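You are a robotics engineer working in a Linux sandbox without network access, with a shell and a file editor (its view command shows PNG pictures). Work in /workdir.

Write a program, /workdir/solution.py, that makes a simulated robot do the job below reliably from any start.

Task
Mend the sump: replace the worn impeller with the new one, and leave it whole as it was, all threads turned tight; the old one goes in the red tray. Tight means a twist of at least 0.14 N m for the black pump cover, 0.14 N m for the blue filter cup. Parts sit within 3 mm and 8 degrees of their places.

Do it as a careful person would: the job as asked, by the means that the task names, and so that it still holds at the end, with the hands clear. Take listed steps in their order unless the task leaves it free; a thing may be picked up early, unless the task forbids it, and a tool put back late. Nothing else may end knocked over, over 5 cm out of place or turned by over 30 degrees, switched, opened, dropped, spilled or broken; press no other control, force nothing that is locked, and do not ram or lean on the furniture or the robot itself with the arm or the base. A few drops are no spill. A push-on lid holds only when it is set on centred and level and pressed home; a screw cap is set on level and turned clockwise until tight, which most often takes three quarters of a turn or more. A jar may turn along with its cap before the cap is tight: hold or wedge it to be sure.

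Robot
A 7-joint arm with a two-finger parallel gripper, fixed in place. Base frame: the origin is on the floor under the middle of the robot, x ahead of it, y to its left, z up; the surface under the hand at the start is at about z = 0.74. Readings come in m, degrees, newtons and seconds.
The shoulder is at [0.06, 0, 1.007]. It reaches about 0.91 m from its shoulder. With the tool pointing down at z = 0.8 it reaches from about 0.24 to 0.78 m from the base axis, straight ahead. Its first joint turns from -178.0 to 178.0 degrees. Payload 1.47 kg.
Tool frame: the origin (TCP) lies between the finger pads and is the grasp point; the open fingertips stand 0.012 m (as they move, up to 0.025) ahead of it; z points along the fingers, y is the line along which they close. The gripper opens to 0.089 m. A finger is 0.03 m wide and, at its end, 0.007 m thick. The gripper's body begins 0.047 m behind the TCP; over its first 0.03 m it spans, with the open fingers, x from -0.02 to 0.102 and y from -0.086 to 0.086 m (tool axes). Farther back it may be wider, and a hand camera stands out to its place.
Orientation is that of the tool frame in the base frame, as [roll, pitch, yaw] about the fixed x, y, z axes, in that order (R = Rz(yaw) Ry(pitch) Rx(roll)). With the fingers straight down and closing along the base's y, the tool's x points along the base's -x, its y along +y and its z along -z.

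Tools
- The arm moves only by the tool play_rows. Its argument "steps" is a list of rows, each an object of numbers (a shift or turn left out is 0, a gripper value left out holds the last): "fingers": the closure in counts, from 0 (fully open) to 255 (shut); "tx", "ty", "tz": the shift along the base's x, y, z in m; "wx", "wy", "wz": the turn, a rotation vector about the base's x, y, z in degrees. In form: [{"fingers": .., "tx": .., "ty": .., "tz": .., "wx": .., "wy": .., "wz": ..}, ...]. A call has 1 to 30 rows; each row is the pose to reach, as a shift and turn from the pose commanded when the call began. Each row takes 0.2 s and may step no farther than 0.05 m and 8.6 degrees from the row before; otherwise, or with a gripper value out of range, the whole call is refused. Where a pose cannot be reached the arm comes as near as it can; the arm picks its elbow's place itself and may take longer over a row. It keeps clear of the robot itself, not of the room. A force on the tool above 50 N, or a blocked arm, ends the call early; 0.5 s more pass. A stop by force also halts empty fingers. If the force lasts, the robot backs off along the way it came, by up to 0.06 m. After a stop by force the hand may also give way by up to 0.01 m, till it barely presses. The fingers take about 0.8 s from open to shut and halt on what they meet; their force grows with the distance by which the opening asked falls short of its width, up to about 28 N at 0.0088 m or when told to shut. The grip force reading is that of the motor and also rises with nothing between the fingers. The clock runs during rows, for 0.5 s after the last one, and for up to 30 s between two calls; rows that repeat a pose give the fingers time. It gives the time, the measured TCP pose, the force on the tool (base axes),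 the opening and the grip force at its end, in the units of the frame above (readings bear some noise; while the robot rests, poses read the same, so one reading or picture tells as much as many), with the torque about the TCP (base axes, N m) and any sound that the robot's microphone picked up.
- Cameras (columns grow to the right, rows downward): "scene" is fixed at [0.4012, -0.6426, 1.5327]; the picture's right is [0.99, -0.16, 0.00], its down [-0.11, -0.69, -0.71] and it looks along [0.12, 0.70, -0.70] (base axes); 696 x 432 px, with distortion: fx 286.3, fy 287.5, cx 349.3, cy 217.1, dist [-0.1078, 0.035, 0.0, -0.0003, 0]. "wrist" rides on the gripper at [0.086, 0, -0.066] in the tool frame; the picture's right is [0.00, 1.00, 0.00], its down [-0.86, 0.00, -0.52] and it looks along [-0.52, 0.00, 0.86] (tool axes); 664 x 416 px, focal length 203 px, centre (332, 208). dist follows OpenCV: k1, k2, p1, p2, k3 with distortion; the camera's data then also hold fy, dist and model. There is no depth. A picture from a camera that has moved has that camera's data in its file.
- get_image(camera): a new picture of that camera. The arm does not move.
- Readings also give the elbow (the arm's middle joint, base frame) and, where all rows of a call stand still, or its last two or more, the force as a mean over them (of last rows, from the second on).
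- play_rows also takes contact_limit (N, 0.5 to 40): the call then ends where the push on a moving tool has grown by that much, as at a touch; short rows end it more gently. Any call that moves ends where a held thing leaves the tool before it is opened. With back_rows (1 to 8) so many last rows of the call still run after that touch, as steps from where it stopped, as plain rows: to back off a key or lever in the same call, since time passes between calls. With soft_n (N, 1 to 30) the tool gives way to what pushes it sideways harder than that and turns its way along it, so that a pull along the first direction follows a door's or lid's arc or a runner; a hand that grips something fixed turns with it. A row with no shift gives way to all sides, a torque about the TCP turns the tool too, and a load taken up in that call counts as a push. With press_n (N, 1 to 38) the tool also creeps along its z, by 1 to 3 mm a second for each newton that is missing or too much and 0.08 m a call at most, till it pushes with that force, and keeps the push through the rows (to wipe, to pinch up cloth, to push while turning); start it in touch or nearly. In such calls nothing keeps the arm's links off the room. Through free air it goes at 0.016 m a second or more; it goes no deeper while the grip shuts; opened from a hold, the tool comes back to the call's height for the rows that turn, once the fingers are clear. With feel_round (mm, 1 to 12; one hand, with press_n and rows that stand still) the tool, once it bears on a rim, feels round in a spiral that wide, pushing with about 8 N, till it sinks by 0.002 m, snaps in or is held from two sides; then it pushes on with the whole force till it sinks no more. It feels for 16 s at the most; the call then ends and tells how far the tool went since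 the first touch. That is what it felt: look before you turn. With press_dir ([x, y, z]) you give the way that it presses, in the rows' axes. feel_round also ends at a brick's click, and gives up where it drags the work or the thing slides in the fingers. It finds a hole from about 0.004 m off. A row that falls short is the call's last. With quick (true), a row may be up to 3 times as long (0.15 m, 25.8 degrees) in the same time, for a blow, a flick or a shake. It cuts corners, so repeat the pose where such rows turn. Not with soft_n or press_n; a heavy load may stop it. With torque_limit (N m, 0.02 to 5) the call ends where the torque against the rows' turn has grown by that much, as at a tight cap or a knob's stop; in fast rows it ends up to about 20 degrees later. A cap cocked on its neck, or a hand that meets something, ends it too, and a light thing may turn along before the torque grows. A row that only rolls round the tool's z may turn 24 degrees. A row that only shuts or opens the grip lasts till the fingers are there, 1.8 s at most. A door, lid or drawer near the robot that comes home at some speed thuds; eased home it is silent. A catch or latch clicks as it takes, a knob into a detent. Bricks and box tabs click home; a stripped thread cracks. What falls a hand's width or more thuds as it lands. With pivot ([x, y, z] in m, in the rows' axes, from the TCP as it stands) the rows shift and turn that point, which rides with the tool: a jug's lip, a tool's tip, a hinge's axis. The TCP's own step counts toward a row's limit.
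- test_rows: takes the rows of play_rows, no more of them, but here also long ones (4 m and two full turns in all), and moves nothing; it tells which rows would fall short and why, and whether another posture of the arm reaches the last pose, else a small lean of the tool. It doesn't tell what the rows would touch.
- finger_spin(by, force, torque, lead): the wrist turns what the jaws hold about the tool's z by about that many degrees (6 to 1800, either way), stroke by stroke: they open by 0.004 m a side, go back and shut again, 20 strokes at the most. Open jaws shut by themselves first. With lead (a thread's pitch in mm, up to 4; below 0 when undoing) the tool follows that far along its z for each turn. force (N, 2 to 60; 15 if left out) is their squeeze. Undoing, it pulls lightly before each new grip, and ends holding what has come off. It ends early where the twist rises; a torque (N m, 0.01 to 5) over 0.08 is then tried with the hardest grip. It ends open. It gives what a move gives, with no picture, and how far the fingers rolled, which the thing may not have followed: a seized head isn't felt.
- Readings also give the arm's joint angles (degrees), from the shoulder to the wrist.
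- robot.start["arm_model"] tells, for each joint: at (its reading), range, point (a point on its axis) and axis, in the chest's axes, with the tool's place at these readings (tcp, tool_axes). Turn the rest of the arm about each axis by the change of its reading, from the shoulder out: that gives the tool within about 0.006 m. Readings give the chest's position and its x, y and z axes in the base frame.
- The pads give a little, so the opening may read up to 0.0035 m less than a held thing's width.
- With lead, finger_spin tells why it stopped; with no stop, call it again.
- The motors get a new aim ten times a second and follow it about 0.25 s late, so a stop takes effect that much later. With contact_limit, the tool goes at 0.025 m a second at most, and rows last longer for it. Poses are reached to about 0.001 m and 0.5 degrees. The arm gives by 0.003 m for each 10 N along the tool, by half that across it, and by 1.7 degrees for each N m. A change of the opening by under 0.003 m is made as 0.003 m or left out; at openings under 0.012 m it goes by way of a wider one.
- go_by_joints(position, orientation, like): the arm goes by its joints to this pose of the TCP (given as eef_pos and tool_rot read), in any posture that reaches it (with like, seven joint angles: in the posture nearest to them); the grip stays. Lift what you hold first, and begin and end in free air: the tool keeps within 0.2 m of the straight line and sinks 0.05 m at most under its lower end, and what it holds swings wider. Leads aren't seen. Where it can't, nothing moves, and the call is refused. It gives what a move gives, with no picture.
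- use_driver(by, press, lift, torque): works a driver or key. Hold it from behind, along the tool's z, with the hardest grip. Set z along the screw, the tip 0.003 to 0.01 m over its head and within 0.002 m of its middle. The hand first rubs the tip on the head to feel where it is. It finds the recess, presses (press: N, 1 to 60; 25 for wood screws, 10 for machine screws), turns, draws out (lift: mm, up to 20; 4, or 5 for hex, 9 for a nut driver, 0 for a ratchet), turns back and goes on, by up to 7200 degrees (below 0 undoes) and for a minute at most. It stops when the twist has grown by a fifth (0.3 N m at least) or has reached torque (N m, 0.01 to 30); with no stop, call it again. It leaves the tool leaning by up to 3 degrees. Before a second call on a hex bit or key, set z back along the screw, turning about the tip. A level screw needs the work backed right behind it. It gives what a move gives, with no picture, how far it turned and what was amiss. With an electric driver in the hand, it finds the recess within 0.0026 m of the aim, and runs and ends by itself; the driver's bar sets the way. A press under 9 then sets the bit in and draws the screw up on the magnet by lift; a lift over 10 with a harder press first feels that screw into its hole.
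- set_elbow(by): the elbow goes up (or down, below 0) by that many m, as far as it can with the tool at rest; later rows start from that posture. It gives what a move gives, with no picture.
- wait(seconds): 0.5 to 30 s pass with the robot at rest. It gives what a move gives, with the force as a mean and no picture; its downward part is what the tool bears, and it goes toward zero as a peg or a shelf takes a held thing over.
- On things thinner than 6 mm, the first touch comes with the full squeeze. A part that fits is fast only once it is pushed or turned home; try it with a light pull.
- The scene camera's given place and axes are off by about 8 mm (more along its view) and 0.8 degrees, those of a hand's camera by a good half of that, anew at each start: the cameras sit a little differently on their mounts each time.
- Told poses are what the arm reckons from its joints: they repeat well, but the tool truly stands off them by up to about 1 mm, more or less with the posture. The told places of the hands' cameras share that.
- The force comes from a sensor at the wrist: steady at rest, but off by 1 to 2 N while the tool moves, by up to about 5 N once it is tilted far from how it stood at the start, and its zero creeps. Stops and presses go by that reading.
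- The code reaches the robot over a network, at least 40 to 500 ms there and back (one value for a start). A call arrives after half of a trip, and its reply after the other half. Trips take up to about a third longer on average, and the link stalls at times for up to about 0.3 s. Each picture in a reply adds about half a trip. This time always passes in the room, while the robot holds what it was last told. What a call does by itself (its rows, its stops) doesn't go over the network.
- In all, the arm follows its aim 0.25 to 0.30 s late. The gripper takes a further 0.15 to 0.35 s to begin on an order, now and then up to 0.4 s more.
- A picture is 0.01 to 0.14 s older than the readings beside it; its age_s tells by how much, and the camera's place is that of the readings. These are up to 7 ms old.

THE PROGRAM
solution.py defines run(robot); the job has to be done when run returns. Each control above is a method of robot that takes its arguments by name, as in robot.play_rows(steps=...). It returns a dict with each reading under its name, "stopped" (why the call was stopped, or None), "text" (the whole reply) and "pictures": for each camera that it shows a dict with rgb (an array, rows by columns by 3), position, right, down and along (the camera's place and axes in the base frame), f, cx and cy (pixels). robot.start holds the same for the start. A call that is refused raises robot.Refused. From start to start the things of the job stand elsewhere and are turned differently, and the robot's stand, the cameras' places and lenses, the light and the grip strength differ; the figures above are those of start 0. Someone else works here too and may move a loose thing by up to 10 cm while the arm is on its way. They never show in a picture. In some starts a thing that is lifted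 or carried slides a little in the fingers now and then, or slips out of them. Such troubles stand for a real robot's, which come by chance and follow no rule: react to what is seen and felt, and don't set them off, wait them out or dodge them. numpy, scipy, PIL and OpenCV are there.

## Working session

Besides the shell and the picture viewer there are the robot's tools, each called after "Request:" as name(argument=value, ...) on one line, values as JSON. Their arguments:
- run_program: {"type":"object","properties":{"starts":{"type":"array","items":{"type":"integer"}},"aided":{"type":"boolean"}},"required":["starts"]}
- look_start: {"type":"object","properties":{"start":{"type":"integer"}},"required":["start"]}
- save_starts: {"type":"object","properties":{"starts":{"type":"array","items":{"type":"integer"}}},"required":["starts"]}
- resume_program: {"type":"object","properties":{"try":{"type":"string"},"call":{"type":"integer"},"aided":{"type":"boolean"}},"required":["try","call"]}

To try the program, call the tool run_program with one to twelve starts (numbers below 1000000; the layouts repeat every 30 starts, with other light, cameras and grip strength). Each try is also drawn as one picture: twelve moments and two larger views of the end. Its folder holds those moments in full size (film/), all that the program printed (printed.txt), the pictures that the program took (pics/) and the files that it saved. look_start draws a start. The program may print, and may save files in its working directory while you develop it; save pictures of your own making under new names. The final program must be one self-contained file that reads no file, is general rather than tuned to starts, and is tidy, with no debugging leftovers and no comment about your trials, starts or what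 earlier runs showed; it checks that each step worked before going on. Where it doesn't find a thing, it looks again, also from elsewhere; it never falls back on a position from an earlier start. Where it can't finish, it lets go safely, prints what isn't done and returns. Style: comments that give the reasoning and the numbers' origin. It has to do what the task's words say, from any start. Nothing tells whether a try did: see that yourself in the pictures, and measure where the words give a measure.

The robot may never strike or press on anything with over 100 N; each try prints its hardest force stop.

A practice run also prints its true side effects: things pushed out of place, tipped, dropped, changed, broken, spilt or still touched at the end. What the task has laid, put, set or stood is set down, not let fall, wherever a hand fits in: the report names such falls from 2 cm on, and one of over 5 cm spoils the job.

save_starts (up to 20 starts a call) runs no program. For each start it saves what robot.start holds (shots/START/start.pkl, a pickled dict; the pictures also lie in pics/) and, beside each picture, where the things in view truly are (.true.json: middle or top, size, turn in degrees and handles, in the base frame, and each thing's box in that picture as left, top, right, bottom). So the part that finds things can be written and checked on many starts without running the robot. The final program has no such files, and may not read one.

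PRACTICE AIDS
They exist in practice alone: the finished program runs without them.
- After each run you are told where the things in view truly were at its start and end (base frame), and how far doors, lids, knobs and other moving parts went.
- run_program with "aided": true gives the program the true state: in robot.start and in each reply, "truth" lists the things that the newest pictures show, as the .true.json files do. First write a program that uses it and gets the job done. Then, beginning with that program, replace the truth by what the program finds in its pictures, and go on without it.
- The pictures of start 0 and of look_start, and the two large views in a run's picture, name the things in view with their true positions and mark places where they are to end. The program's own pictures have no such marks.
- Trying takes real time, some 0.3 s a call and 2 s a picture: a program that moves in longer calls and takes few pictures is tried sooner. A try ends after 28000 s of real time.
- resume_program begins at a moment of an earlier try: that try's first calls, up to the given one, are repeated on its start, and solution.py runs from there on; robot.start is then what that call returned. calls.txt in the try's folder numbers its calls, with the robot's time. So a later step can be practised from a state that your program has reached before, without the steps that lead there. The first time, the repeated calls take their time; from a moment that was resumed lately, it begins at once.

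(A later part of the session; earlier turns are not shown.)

```bash
cd /workdir; for s in 1 2 3 6; do echo == $s; grep -vE "^  SLID.*\[ *-?0\.[0-9]? +-?0\.[0-9]? +-?0\.[0-9]? " runs/019_start$s/printed.txt | cut -c1-170 | head -40; done; ls runs/019_start1 runs/019_start1/pics | head -60
```

```text
== 1
joints [-32.9, -6.5, 3.8, 110.5, 0.2, 76.1, 60.7] 2.5
   ['heard: pop'] 9
  SLID cup call 46 t 70.2 [-3.00e-01  1.00e-01  0.00e+00  1.61e+02  0.00e+00] gap 0.012 tcp [ 0.584  -0.36    0.8485] None
  SLID cup call 47 t 71.0 [ 0.000e+00  0.000e+00  1.000e-01 -1.581e+02  0.000e+00] gap 0.012 tcp [ 0.584  -0.36    0.8486] None
  SLID cup call 55 t 87.2 [-6.000e-01 -1.000e-01  2.000e-01 -1.422e+02  0.000e+00] gap 0.012 tcp [ 0.5841 -0.3601  0.8523] None
unscrew cup -0.22 0.0035 [-55.1, 42.1, 29.0, 80.5, -21.8, 62.9, -122.1]
  SLID cup call 57 t 88.9 [ 3.0e-01  2.0e-01 -1.0e+00  3.5e+02  0.0e+00] gap 0.012 tcp [ 0.5841 -0.36    0.8558] None
  SLID cup call 58 t 90.0 [ 1.0e-01 -6.0e-01  4.0e-01 -3.5e+02  0.0e+00] gap 0.012 tcp [ 0.5838 -0.3602  0.9302] None
  SLID cup call 62 t 97.2 [-1.000e-01 -1.000e-01  7.000e-01 -3.443e+02  1.000e+00] gap 0.012 tcp [ 0.44   -0.2604  0.8307] None
  SLID cover call 84 t 131.1 [-4.0e-01 -4.0e-01 -1.0e-01  1.6e+02  0.0e+00] gap 0.03 tcp [ 0.6504 -0.3601  0.8452] None
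  SLID cover call 85 t 131.9 [-0.000e+00  0.000e+00  1.000e-01 -1.581e+02  0.000e+00] gap 0.03 tcp [ 0.6504 -0.36    0.8453] None
  SLID cover call 92 t 147.6 [-3.000e-01  1.000e-01  2.000e-01 -1.422e+02  0.000e+00] gap 0.03 tcp [ 0.65   -0.3603  0.8484] None
unscrew cover -0.22 0.0038 [-49.2, 59.2, 37.7, 54.0, -33.1, 75.9, -118.2]
  SLID cover call 94 t 149.3 [-4.0e-01 -1.0e-01  3.0e-01  3.5e+02  0.0e+00] gap 0.03 tcp [ 0.6501 -0.3601  0.8525] None
  SLID cover call 95 t 150.4 [ 7.0e-01  2.0e-01 -4.0e-01 -3.5e+02  0.0e+00] gap 0.03 tcp [ 0.6499 -0.3598  0.9301] None
  SLID cover call 96 t 150.4 [-1. -0. -2.  0.  0.] gap 0.03 tcp [ 0.6499 -0.3598  0.9301] None
  SLID cover call 97 t 155.3 [-4.90e+00 -1.00e-01  3.70e+00  1.95e+02  2.00e+00] gap 0.03 tcp [ 0.4397 -0.3779  0.9308] None
  SLID cover call 98 t 156.3 [ 1.000e-01  1.000e-01 -5.000e-01  1.493e+02  0.000e+00] gap 0.03 tcp [ 0.4191 -0.38    0.9303] None
  SLID cover call 99 t 157.5 [-4.000e-01 -1.000e-01  5.000e-01 -3.443e+02  1.000e+00] gap 0.03 tcp [ 0.42   -0.3803  0.8278] None
  SLID worn call 114 t 178.3 [ 0.9  1.5 10.1 -4.  25. ] gap 0.0381 tcp [ 0.7397 -0.0848  0.8043] None
  SLID new call 124 t 193.3 [ 1.8 -0.4  0.5 40.   4. ] gap 0.018 tcp [ 0.6497 -0.3607  0.931 ] None
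fit new direct -0.0010
  SLID new call 128 t 200.0 [-0.4 -0.2  1.4  0.  -4. ] gap 0.0381 tcp [ 0.6501 -0.3585  0.8181] None
  SLID cover call 137 t 215.3 [ -3.6   0.    0.5 164.    1. ] gap 0.03 tcp [ 0.63   -0.3612  0.9308] None
  SLID cover call 141 t 220.8 [ 3.00e-01  6.00e-01 -4.00e-01  3.59e+02 -1.00e+00] gap 0.03 tcp [ 0.6501 -0.3564  0.848 ] stopped in row 1: the force on the tool changed b
fit cover direct 0.0000
  SLID cover call 144 t 227.4 [ 0.000e+00 -1.000e-01 -3.000e-01  1.483e+02  0.000e+00] gap 0.03 tcp [ 0.6499 -0.363   0.8461] None
screw cover 353.8 -0.19 0.24 0.23 0.22 0.24 -85.0 [0.776, 0.884]
fit screen direct 0.0000
  SLID screen call 169 t 274.5 [-0.   0.5 -2.4  0.   0. ] gap 0.0624 tcp [ 0.6501 -0.3601  0.84  ] None
  SLID cup call 176 t 283.3 [0.7 0.4 5.3 0.  0. ] gap 0.012 tcp [ 0.4393 -0.2598  0.9305] None
  SLID cup call 178 t 288.4 [-1.00e-01 -6.00e-01 -3.00e-01  1.64e+02  1.00e+00] gap 0.012 tcp [ 0.5712 -0.3516  0.9302] None
  SLID cup call 183 t 311.5 [-1.00e-01 -3.00e-01 -7.00e-01  3.58e+02 -1.00e+00] gap 0.012 tcp [ 0.5838 -0.3601  0.8549] None
fit cup direct 0.0280 feel 0.0000
screw cup 352.5 -0.08 -0.01 0.21 0.22 0.24 -86.0 [0.776, 0.834]
fit ring direct 0.0000
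  SLID ring call 212 t 365.4 [ 0.7 -0.2 -2.8  0.   0. ] gap 0.0561 tcp [ 0.6497 -0.3591  0.8685] None
fit arm direct 0.0000
  SLID arm call 225 t 383.7 [ 0.2 -0.1 -2.2  0.   0. ] gap 0.0669 tcp [ 0.6496 -0.361   0.8799] None
  SLID cap call 238 t 408.2 [-0.4  0.1 -3.2  0.   1. ] gap 0.0261 tcp [ 0.6496 -0.3606  0.8974] stopped in row 5: it sank and bears again, or is held from two sides; the 
== 2
joints [-24.9, -11.4, 2.8, 115.3, 0.6, 76.2, 67.7] 2.6
   ['heard: pop'] 9
  SLID cup call 46 t 77.4 [-1.00e-01 -0.00e+00 -2.00e-01  1.61e+02  0.00e+00] gap 0.0122 tcp [ 0.584  -0.26    0.8481] None
  SLID cup call 47 t 78.3 [ 1.000e-01 -1.000e-01  1.000e-01 -1.581e+02  0.000e+00] gap 0.0122 tcp [ 0.5841 -0.26    0.8482] None
  SLID cup call 55 t 97.1 [ 1.000e-01 -4.000e-01  2.000e-01 -1.422e+02  0.000e+00] gap 0.0122 tcp [ 0.5843 -0.2598  0.8511] None
unscrew cup -0.22 0.0032 [-51.9, 32.3, 30.8, 96.9, -19.2, 56.2, -114.0]
  SLID cup call 57 t 99.2 [ 1.0e-01 -3.0e-01 -5.0e-01  3.5e+02  0.0e+00] gap 0.0122 tcp [ 0.5843 -0.2599  0.8548] None
  SLID cup call 58 t 100.5 [-3.0e-01  1.0e-01 -0.0e+00 -3.5e+02  0.0e+00] gap 0.0122 tcp [ 0.5842 -0.2596  0.9298] None
  SLID cup call 62 t 108.6 [-2.000e-01  7.000e-01  1.000e-01 -3.443e+02  0.000e+00] gap 0.0122 tcp [ 0.4404 -0.1602  0.8298] None
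  SLID cover call 84 t 147.5 [ 2.0e-01 -4.0e-01 -1.0e-01  1.6e+02  0.0e+00] gap 0.03 tcp [ 0.6502 -0.2598  0.8452] None
  SLID cover call 85 t 148.5 [-1.000e-01 -0.000e+00  1.000e-01 -1.581e+02  0.000e+00] gap 0.03 tcp [ 0.6502 -0.2597  0.8453] None
unscrew cover -0.22 0.0041 [-56.2, 53.1, 51.6, 75.2, -41.4, 71.0, -103.0]
  SLID cover call 94 t 167.6 [ 4.0e-01  1.0e-01 -4.0e-01  3.5e+02  0.0e+00] gap 0.03 tcp [ 0.6505 -0.26    0.8521] None
  SLID cover call 95 t 168.9 [ 0.0e+00 -0.0e+00 -3.0e-01 -3.5e+02  0.0e+00] gap 0.03 tcp [ 0.6505 -0.26    0.9308] None
  SLID cover call 98 t 175.4 [-0.000e+00 -2.000e-01  1.000e-01  1.493e+02  0.000e+00] gap 0.03 tcp [ 0.4197 -0.2804  0.9305] None
  SLID worn call 114 t 199.6 [ 1.  -0.2 21.8  0.   0. ] gap 0.038 tcp [0.74   0.0142 0.8044] None
fit new direct 0.0000
  SLID cover call 137 t 237.7 [ 1.00e-01  0.00e+00 -2.00e-01 -1.94e+02  0.00e+00] gap 0.03 tcp [ 0.6303 -0.2619  0.9296] None
  SLID cover call 139 t 240.9 [  0.5  -0.2   1.  -15.7   0. ] gap 0.03 tcp [ 0.6501 -0.2598  0.8814] None
fit cover direct 0.0000
  SLID cover call 143 t 250.2 [ 0.00e+00  1.00e-01 -3.00e-01  1.95e+02  0.00e+00] gap 0.03 tcp [ 0.65   -0.2602  0.8451] None
  SLID cover call 144 t 251.4 [-0.000e+00  1.000e-01 -2.000e-01  1.493e+02  0.000e+00] gap 0.03 tcp [ 0.65   -0.2602  0.8449] None
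screw cover 353.5 -0.18 0.0 0.24 0.25 0.14 -84.0 [0.776, 0.884]
fit screen direct 0.0000
  SLID cup call 178 t 320.0 [ -1.1  -0.6  -0.4 163.    0. ] gap 0.0122 tcp [ 0.5712 -0.2504  0.9299] None
fit cup direct 0.0000
screw cup 353.3 -0.14 -0.01 0.2 0.25 0.23 -85.0 [0.776, 0.834]
fit ring direct 0.0000
  SLID ring call 211 t 383.0 [-0.4  0.1 -1.7  0.   0. ] gap 0.0559 tcp [ 0.6499 -0.26    0.8689] None
fit arm direct 0.0000
  SLID cap call 237 t 429.8 [-0.8 -0.3 -4.5  0.   0. ] gap 0.0258 tcp [ 0.6499 -0.2608  0.8973] stopped in row 5: it sank and bears again, or is held from two sides; the 
fit cap direct 0.0090 feel 0.0010
== 3
joints [-18.1, -13.5, 0.2, 117.5, 0.1, 76.1, 72.0] 5.2
   ['heard: pop'] 9
  SLID cup call 46 t 88.8 [  1.4   0.5   0.2 161.    0. ] gap 0.0122 tcp [ 0.5835 -0.2113  0.8476] None
  SLID cup call 47 t 90.1 [-1.000e-01  1.000e-01  1.000e-01 -1.581e+02  0.000e+00] gap 0.0122 tcp [ 0.5836 -0.2113  0.8477] None
  SLID cup call 55 t 109.2 [ 1.000e-01  2.000e-01 -1.000e-01 -1.422e+02  0.000e+00] gap 0.0122 tcp [ 0.5841 -0.2107  0.8502] None
unscrew cup -0.25 0.0041 [-47.1, 28.1, 28.9, 102.4, -16.0, 53.8, -111.6]
  SLID cup call 57 t 111.7 [ 6.0e-01 -3.0e-01  1.0e-01  3.5e+02  0.0e+00] gap 0.0122 tcp [ 0.5848 -0.21    0.8544] None
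  SLID cup call 58 t 113.0 [-4.0e-01  5.0e-01 -2.0e-01 -3.5e+02  1.0e+00] gap 0.0122 tcp [ 0.5844 -0.2107  0.9292] None
  SLID cup call 60 t 118.8 [-1.70e+00 -8.00e-01  1.00e-01  1.96e+02 -1.00e+00] gap 0.0122 tcp [ 0.4533 -0.2472  0.9293] None
  SLID cup call 62 t 121.7 [-1.000e-01  2.000e-01  1.000e-01 -3.443e+02  0.000e+00] gap 0.0122 tcp [ 0.4409 -0.2505  0.8297] None
  SLID cover call 84 t 164.6 [  1.8   0.2  -0.3 160.    0. ] gap 0.03 tcp [ 0.6498 -0.2112  0.8453] None
  SLID cover call 85 t 165.8 [ 1.000e-01  1.000e-01  1.000e-01 -1.581e+02  0.000e+00] gap 0.03 tcp [ 0.6499 -0.2113  0.8454] None
  SLID cover call 92 t 184.7 [-2.000e-01  1.000e-01  3.000e-01 -1.422e+02  0.000e+00] gap 0.03 tcp [ 0.6499 -0.2113  0.8478] None
unscrew cover -0.26 0.0047 [-52.1, 46.9, 46.7, 82.4, -35.6, 66.2, -100.0]
  SLID cover call 94 t 187.2 [ 6.0e-01 -3.0e-01 -2.0e-01  3.5e+02  0.0e+00] gap 0.03 tcp [ 0.6509 -0.2105  0.8513] None
  SLID cover call 95 t 188.8 [-1.0e-01  1.0e-01 -3.0e-01 -3.5e+02  0.0e+00] gap 0.03 tcp [ 0.6508 -0.2094  0.93  ] None
  SLID cover call 97 t 194.5 [ -1.1  -0.4   0.3 196.    0. ] gap 0.03 tcp [ 0.5867 -0.0097  0.9293] None
  SLID cover call 98 t 195.8 [-2.000e-01  0.000e+00  1.000e-01  1.483e+02  0.000e+00] gap 0.03 tcp [0.5808 0.0102 0.9294] None
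  SLID cover call 99 t 197.4 [-2.000e-01  1.000e-01  1.000e-01 -3.443e+02  0.000e+00] gap 0.03 tcp [0.5809 0.01   0.8265] None
  SLID new call 124 t 239.5 [-0.7 -1.1  0.6 31.   0. ] gap 0.0179 tcp [ 0.6514 -0.2097  0.9303] None
fit new direct 0.0000
  SLID cover call 137 t 264.8 [  1.5   0.5  -0.2 164.    0. ] gap 0.03 tcp [ 0.6446 -0.1911  0.9305] None
  SLID cover call 138 t 266.1 [ 6.000e-01 -1.000e-01  1.000e-01 -1.483e+02  0.000e+00] gap 0.03 tcp [ 0.6507 -0.2108  0.9296] None
  SLID cover call 139 t 267.4 [ -1.1   0.4   0.6 -15.7   0. ] gap 0.03 tcp [ 0.6503 -0.2107  0.8822] None
fit cover direct 0.0000
  SLID cover call 143 t 277.7 [-1.10e+00 -1.20e+00 -1.00e-01  1.96e+02  0.00e+00] gap 0.03 tcp [ 0.6498 -0.2114  0.8451] None
  SLID cover call 144 t 279.0 [-1.000e-01  2.000e-01 -2.000e-01  1.483e+02  0.000e+00] gap 0.03 tcp [ 0.6496 -0.2114  0.8449] None
screw cover 354.9 -0.25 -0.03 0.22 0.24 0.23 -86.0 [0.776, 0.884]
fit screen direct 0.0000
  SLID cup call 178 t 352.6 [2.00e-01 1.00e-01 6.00e-01 1.63e+02 0.00e+00] gap 0.0122 tcp [ 0.5717 -0.2144  0.9299] None
  SLID cup call 179 t 353.9 [ 1.000e-01  6.000e-01 -8.000e-01 -1.484e+02  0.000e+00] gap 0.0122 tcp [ 0.5841 -0.2104  0.9301] None
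fit cup direct 0.0000
screw cup 353.5 -0.17 0.19 0.23 0.21 0.22 -86.0 [0.776, 0.834]
fit ring direct 0.0000
  SLID ring call 211 t 421.2 [-0.2 -1.  -1.9  0.   0. ] gap 0.0559 tcp [ 0.6492 -0.211   0.8686] None
  SLID arm call 219 t 435.4 [ 0.6 -1.8 -0.3  0.   0. ] gap 0.0471 tcp [ 0.3405 -0.2098  0.9294] None
  SLID arm call 220 t 439.3 [-0.2  1.5  0.6  0.   0. ] gap 0.0471 tcp [ 0.65 -0.21  0.93] None
fit arm direct 0.0000
  SLID cap call 237 t 479.7 [-0.5 -0.1 -3.9  0.   1. ] gap 0.0258 tcp [ 0.6495 -0.2104  0.8979] stopped in row 5: it sank and bears again, or is held from two sides; the 
fit cap direct 0.0010 feel 0.0010
== 6
joints [-18.0, -15.0, 3.6, 118.9, 1.0, 76.2, 75.3] 5.2
   ['heard: pop'] 9
  SLID cup call 46 t 77.9 [ -1.5  -0.2  -0.  161.    0. ] gap 0.0121 tcp [ 0.5844 -0.1581  0.847 ] None
  SLID cup call 47 t 78.8 [ 0.000e+00 -1.000e-01  1.000e-01 -1.581e+02  0.000e+00] gap 0.0121 tcp [ 0.5842 -0.1581  0.8471] None
unscrew cup -0.23 0.004 [-49.9, 26.9, 36.9, 107.0, -19.6, 52.7, -104.0]
  SLID cup call 57 t 98.2 [-2.0e-01  1.0e-01  0.0e+00  3.5e+02  0.0e+00] gap 0.0121 tcp [ 0.5841 -0.1603  0.8523] None
  SLID cup call 58 t 99.4 [ 3.0e-01  9.0e-01 -1.0e-01 -3.5e+02  0.0e+00] gap 0.0121 tcp [ 0.584  -0.1605  0.9292] None
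  SLID cup call 62 t 107.8 [ 7.000e-01 -1.000e+00 -1.000e-01 -3.443e+02  0.000e+00] gap 0.0121 tcp [ 0.4798 -0.3001  0.8297] None
  SLID cover call 84 t 145.7 [ -1.4  -0.4  -0.  161.    0. ] gap 0.0299 tcp [ 0.6505 -0.1589  0.8451] None
  SLID cover call 85 t 146.6 [ 0.000e+00 -1.000e-01  1.000e-01 -1.581e+02  0.000e+00] gap 0.0299 tcp [ 0.6504 -0.1589  0.8452] None
unscrew cover -0.22 0.0038 [-51.5, 45.3, 49.6, 87.4, -36.4, 64.7, -94.2]
  SLID cover call 94 t 164.9 [-6.0e-01  3.0e-01 -6.0e-01  3.5e+02  0.0e+00] gap 0.0299 tcp [ 0.65   -0.16    0.8515] None
  SLID cover call 95 t 166.8 [ 4.00e-01 -1.00e-01  0.00e+00 -3.49e+02  0.00e+00] gap 0.0299 tcp [ 0.6501 -0.1604  0.9295] None
  SLID cover call 97 t 172.0 [  0.9   1.1   0.2 195.    0. ] gap 0.0299 tcp [ 0.5871 -0.3615  0.9297] None
  SLID cover call 98 t 173.2 [ 1.000e+00 -1.000e-01  5.000e-01  1.483e+02  0.000e+00] gap 0.0299 tcp [ 0.5808 -0.3807  0.9292] None
  SLID cover call 101 t 179.4 [ 1.5 -0.6 -0.6  0.   0. ] gap 0.05 tcp [ 0.5795 -0.3799  0.8057] None
  SLID new call 124 t 212.9 [4.00e-01 1.00e-01 6.00e-01 3.24e+02 0.00e+00] gap 0.018 tcp [ 0.6497 -0.1603  0.9294] None
  SLID new call 125 t 214.2 [   0.8   -1.1   -0.4 -323.     0. ] gap 0.018 tcp [ 0.6505 -0.1595  0.842 ] None
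fit new direct 0.0000
  SLID cover call 137 t 237.2 [ -1.5  -1.2  -0.3 165.    0. ] gap 0.0299 tcp [ 0.6441 -0.1784  0.9298] None
  SLID cover call 138 t 238.3 [   0.6    0.2    1.1 -149.3    0. ] gap 0.0299 tcp [ 0.6502 -0.1598  0.9299] None
fit cover direct 0.0000
  SLID cover call 143 t 248.6 [  1.8   0.9  -0.5 196.    0. ] gap 0.0299 tcp [ 0.6505 -0.1609  0.8461] None
  SLID cover call 144 t 249.8 [ 1.000e-01 -1.000e-01 -2.000e-01  1.483e+02  0.000e+00] gap 0.0299 tcp [ 0.6501 -0.1609  0.8459] None
screw cover 353.9 -0.09 -0.02 0.24 0.24 0.21 -85.0 [0.776, 0.884]
fit screen direct 0.0000
  SLID screen call 169 t 297.2 [-0.3  0.8 -2.4  0.   0. ] gap 0.0624 tcp [ 0.6502 -0.1603  0.8395] None
  SLID cup call 178 t 312.1 [ -2.    0.4  -0.3 163.    0. ] gap 0.0121 tcp [ 0.5751 -0.1724  0.9304] None
fit cup direct 0.0000
  SLID cup call 184 t 323.9 [ 1.50e+00  2.00e-01 -1.00e-01  1.96e+02  0.00e+00] gap 0.0121 tcp [ 0.5841 -0.1597  0.8478] None
  SLID cup call 185 t 325.1 [ 0.000e+00 -1.000e-01 -2.000e-01  1.483e+02  0.000e+00] gap 0.0121 tcp [ 0.5839 -0.1597  0.8476] None
screw cup 355.1 -0.1 -0.01 0.2 0.24 0.21 -87.0 [0.776, 0.834]
fit ring direct 0.0000
fit arm direct 0.0000
  SLID arm call 224 t 393.8 [ 0.1 -0.1 -2.3  0.   0. ] gap 0.0668 tcp [ 0.6501 -0.1603  0.8796] None
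  SLID cap call 237 t 418.1 [-0.6  0.2 -3.8  0.   0. ] gap 0.026 tcp [ 0.6502 -0.1604  0.8965] stopped in row 5: it sank and bears again, or is held from two sides; the c
   ['heard: snap'] 237
fit cap direct 0.0010 feel 0.0000
runs/019_start1:
calls.txt
film
film.png
pics
printed.txt
solution.py

runs/019_start1/pics:
000_scene.json
000_scene.png
000_wrist.json
000_wrist.png
003_wrist.json
003_wrist.png
006_wrist.json
006_wrist.png
012_wrist.json
012_wrist.png
021_wrist.json
021_wrist.png
027_wrist.json
027_wrist.png
036_wrist.json
036_wrist.png
042_wrist.json
042_wrist.png
051_wrist.json
051_wrist.png
073_wrist.json
073_wrist.png
083_wrist.json
083_wrist.png
089_wrist.json
089_wrist.png
098_wrist.json
098_wrist.png
118_wrist.json
118_wrist.png
128_wrist.json
128_wrist.png
130_wrist.json
130_wrist.png
135_wrist.json
135_wrist.png
144_wrist.json
144_wrist.png
149_wrist.json
149_wrist.png
158_wrist.json
158_wrist.png
164_wrist.json
164_wrist.png
190_wrist.json
190_wrist.png
196_wrist.json
196_wrist.png
205_wrist.json
205_wrist.png
210_wrist.json
```

```bash
cd /workdir; cat dev/mont.py; ls runs/019_start1/pics | grep png | tr '\n' ' '; cat runs/019_start1/pics/006_wrist.json; python3 dev/mont.py /tmp/m.png 3 0.9 $(ls runs/019_start1/pics/*_wrist.png | sed -n '2,13p')
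```

```text
import sys
from PIL import Image
out=sys.argv[1]; cols=int(sys.argv[2]); sc=float(sys.argv[3]); fs=sys.argv[4:]
crop=None
if fs[0].startswith('crop='): crop=tuple(map(int,fs[0][5:].split(','))); fs=fs[1:]
ims=[Image.open(f).convert('RGB') for f in fs]
if crop: ims=[i.crop(crop) for i in ims]
ims=[i.resize((int(i.width*sc),int(i.height*sc)),Image.BICUBIC) for i in ims]
w=max(i.width for i in ims);h=max(i.height for i in ims)
W=Image.new('RGB',(w*cols,h*((len(ims)+cols-1)//cols)))
for k,i in enumerate(ims): W.paste(i,((k%cols)*w,(k//cols)*h))
W.save(out)
000_scene.png 000_wrist.png 003_wrist.png 006_wrist.png 012_wrist.png 021_wrist.png 027_wrist.png 036_wrist.png 042_wrist.png 051_wrist.png 073_wrist.png 083_wrist.png 089_wrist.png 098_wrist.png 118_wrist.png 128_wrist.png 130_wrist.png 135_wrist.png 144_wrist.png 149_wrist.png 158_wrist.png 164_wrist.png 190_wrist.png 196_wrist.png 205_wrist.png 210_wrist.png 239_wrist.png 244_wrist.png 253_wrist.png 258_wrist.png 267_wrist.png 272_wrist.png {"position": [0.649, -0.447, 0.9966], "right": [-1.0, 0.0066, -0.0048], "down": [0.0032, 0.8526, 0.5224], "along": [0.0075, 0.5224, -0.8526], "f": 202.6, "cx": 332.0, "cy": 208.0, "age_s": 0.032}
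```

View /tmp/m.png

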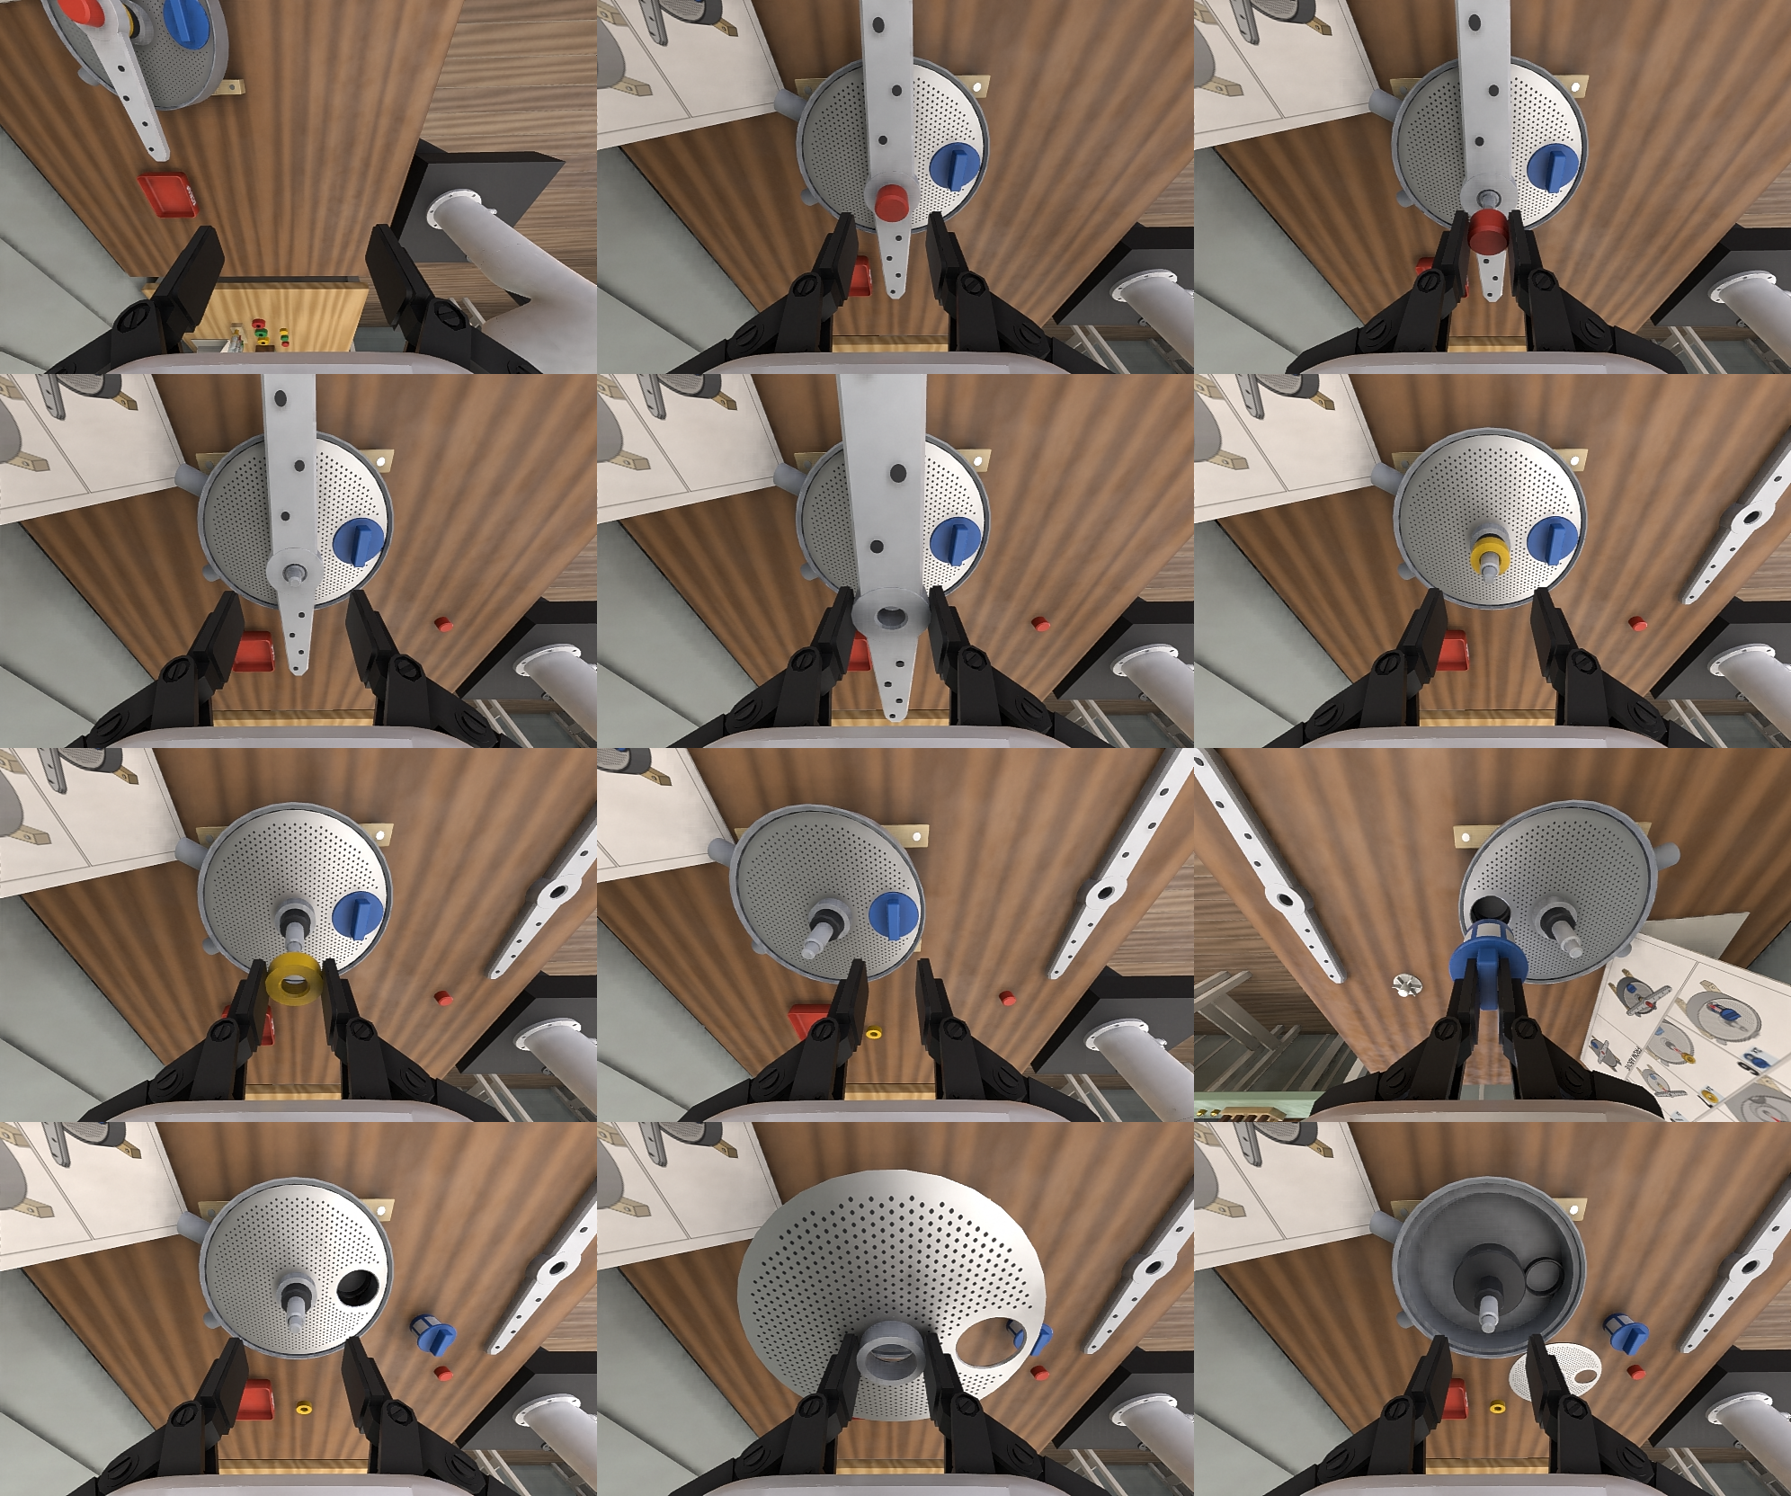

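```bash
cd /workdir; python3 dev/mont.py /tmp/m.png 4 0.75 $(ls runs/019_start1/pics/*_wrist.png | sed -n '14,31p')
```

```text
(no output)
```

View /tmp/m.png

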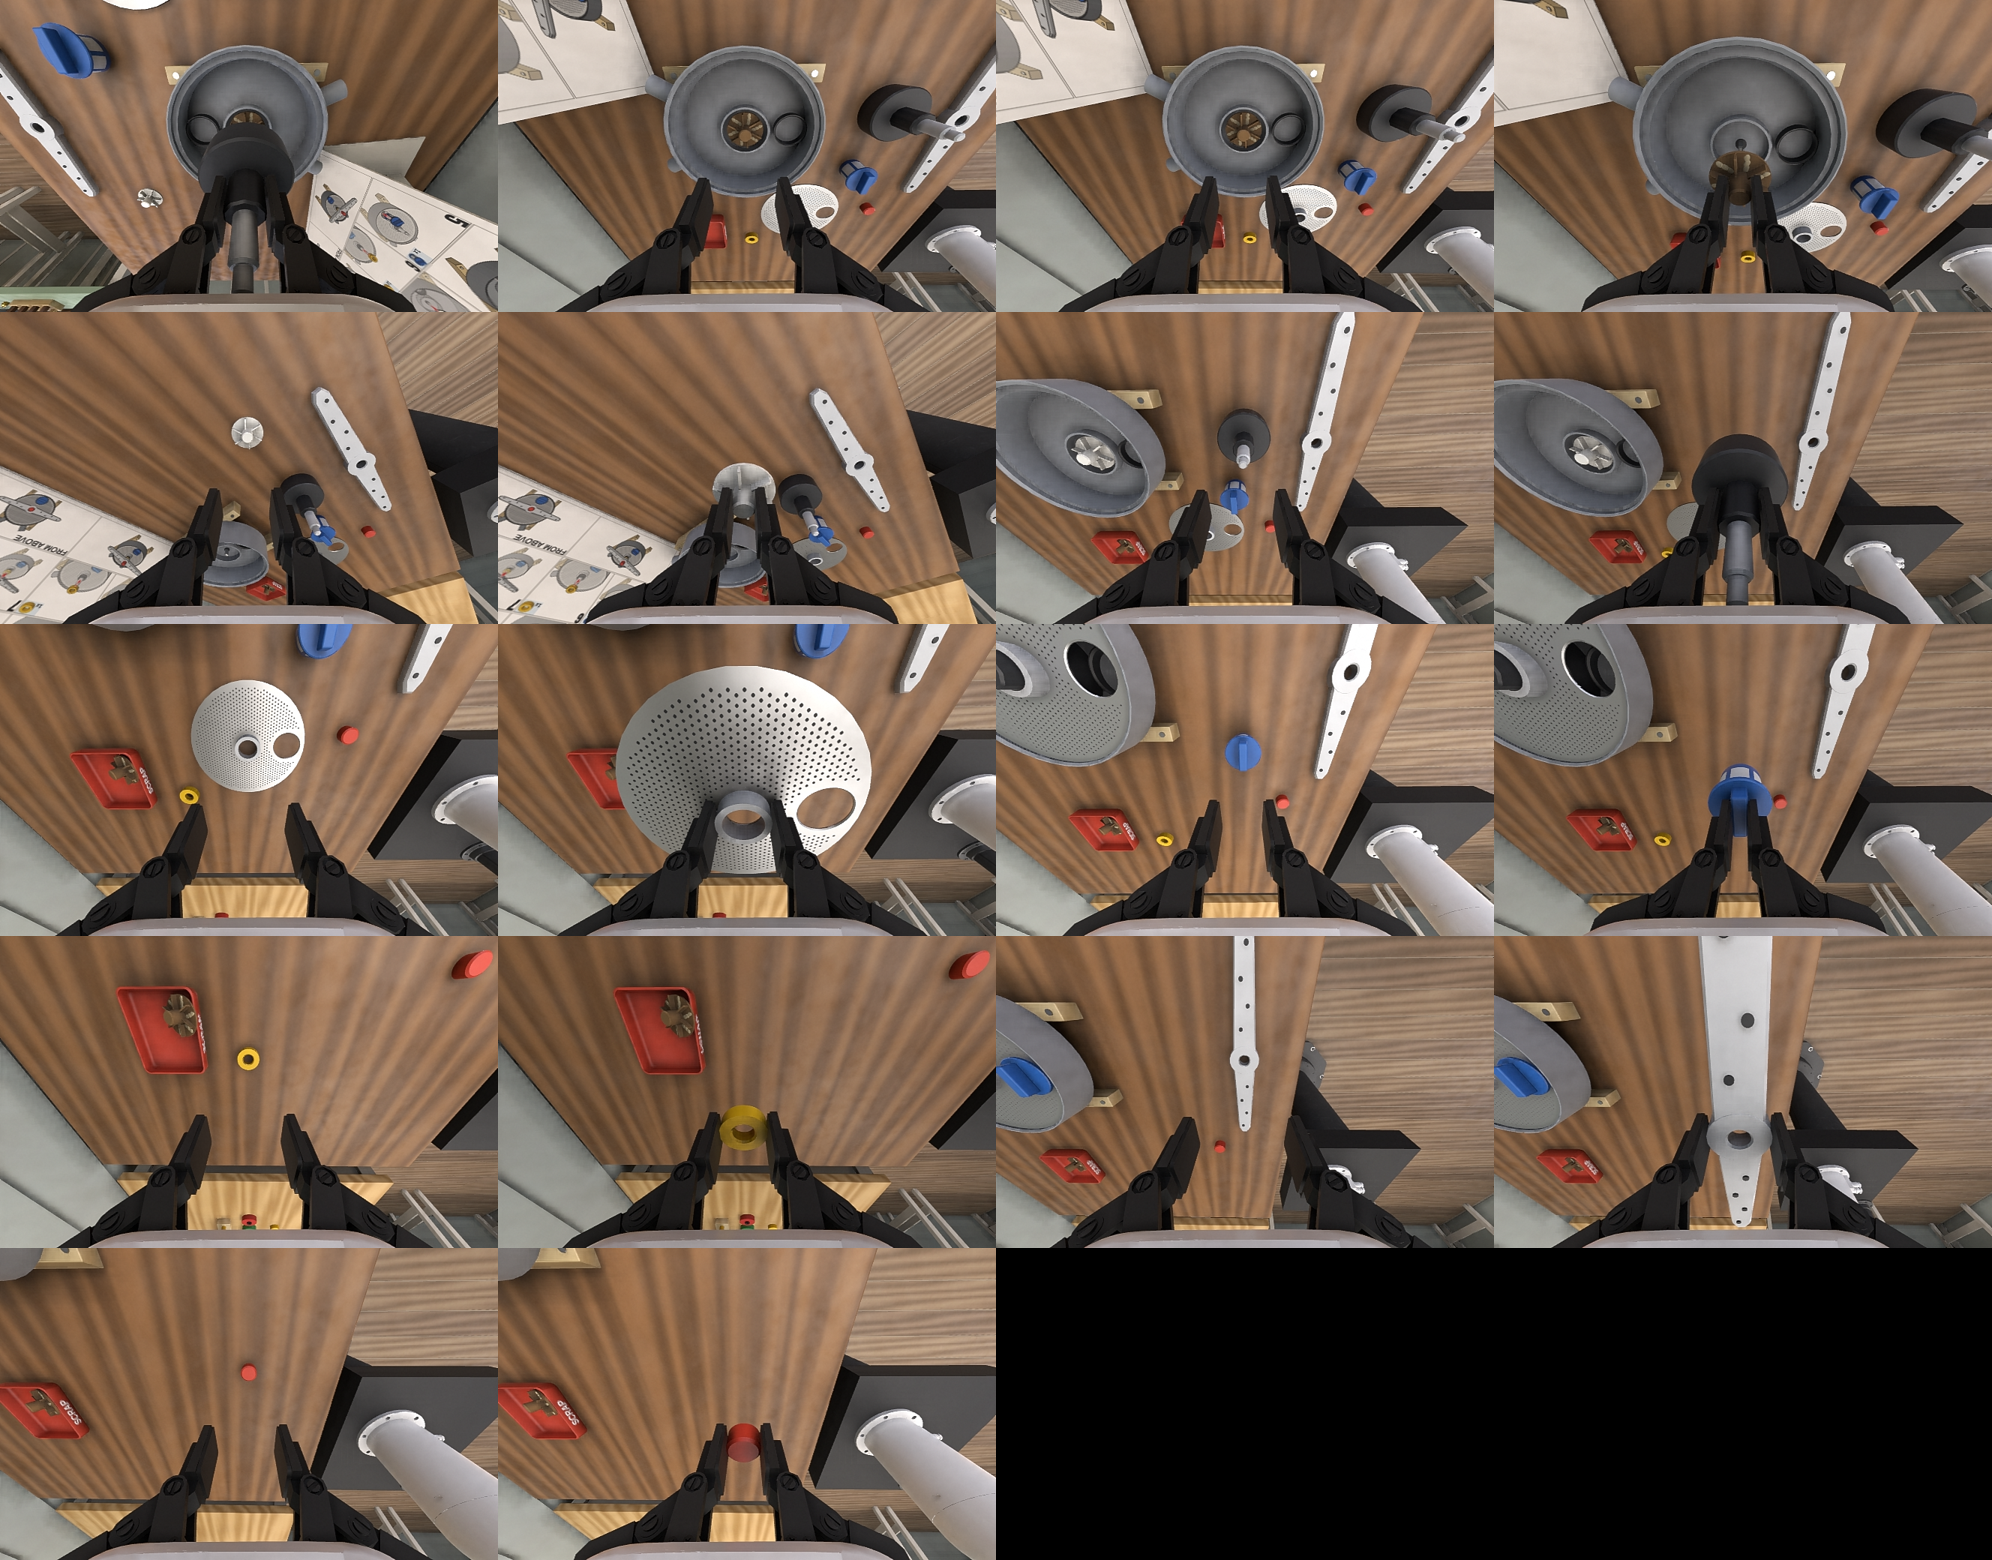

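```bash
cd /workdir; df -h . | tail -1; du -sh runs; python3 - <<'E'
import pickle,numpy as np
for s in range(0,30,1):
    d=pickle.load(open(f'shots/{s}/start.pkl','rb')); w=d['pictures']['wrist']
    if s==0: print(d.keys(), w.keys())
    print(s,np.round(d['eef_pos'],2),d['tool_rot'],w['rgb'].shape[:2],w['f'],w['cx'],w['cy'],'dist' in w, np.round(d['chest position'],3)) if s%3==0 or w['f']!=202.6 else None
E
cat shots/4/pics/000_scene.true.json | python3 -c "
import json,sys
for t in json.load(sys.stdin): print(t)" | cut -c1-260 | head -12
```

```text
/dev/vda        252G  1.8G   80G   3% /
269M	runs
dict_keys(['stopped', 'text', 't', 'eef_pos', 'tool_rot', 'contact_force', 'moment', 'finger_gap', 'finger_force', 'joint angles', 'elbow', 'chest position', 'chest axes', 'pictures', 'arm_model']) dict_keys(['position', 'right', 'down', 'along', 'f', 'cx', 'cy', 'age_s', 'rgb'])
0 [ 0.22 -0.45  1.12] [-180.0, 0.0, 180.0] (416, 664) 202.6 332.0 208.0 False [ 0.    -0.     1.007]
3 [0.47 0.26 1.14] [-179.9, 0.0, 179.9] (416, 664) 202.6 332.0 208.0 False [0.    0.    1.007]
6 [ 0.39 -0.02  1.13] [-179.9, 0.1, -180.0] (416, 664) 202.6 332.0 208.0 False [0.    0.    1.007]
9 [0.36 0.   1.17] [179.7, 0.1, 179.8] (416, 664) 202.6 332.0 208.0 False [0.    0.    1.007]
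12 [ 0.26 -0.38  1.14] [180.0, 0.0, -180.0] (416, 664) 202.6 332.0 208.0 False [-0.     0.     1.007]
15 [0.38 0.07 1.16] [-180.0, 0.2, 179.9] (416, 664) 202.6 332.0 208.0 False [-0.    -0.     1.007]
18 [ 0.45 -0.11  1.07] [-180.0, 0.0, 180.0] (416, 664) 202.6 332.0 208.0 False [-0.    -0.     1.007]
21 [ 0.31 -0.07  1.15] [180.0, 0.0, 180.0] (416, 664) 202.6 332.0 208.0 False [ 0.    -0.     1.007]
24 [ 0.26 -0.26  1.07] [180.0, 0.0, -179.9] (416, 664) 202.6 332.0 208.0 False [ 0.    -0.     1.007]
27 [ 0.39 -0.13  1.09] [179.9, 0.0, -180.0] (416, 664) 202.6 332.0 208.0 False [ 0.    -0.     1.007]
time_s
things
```

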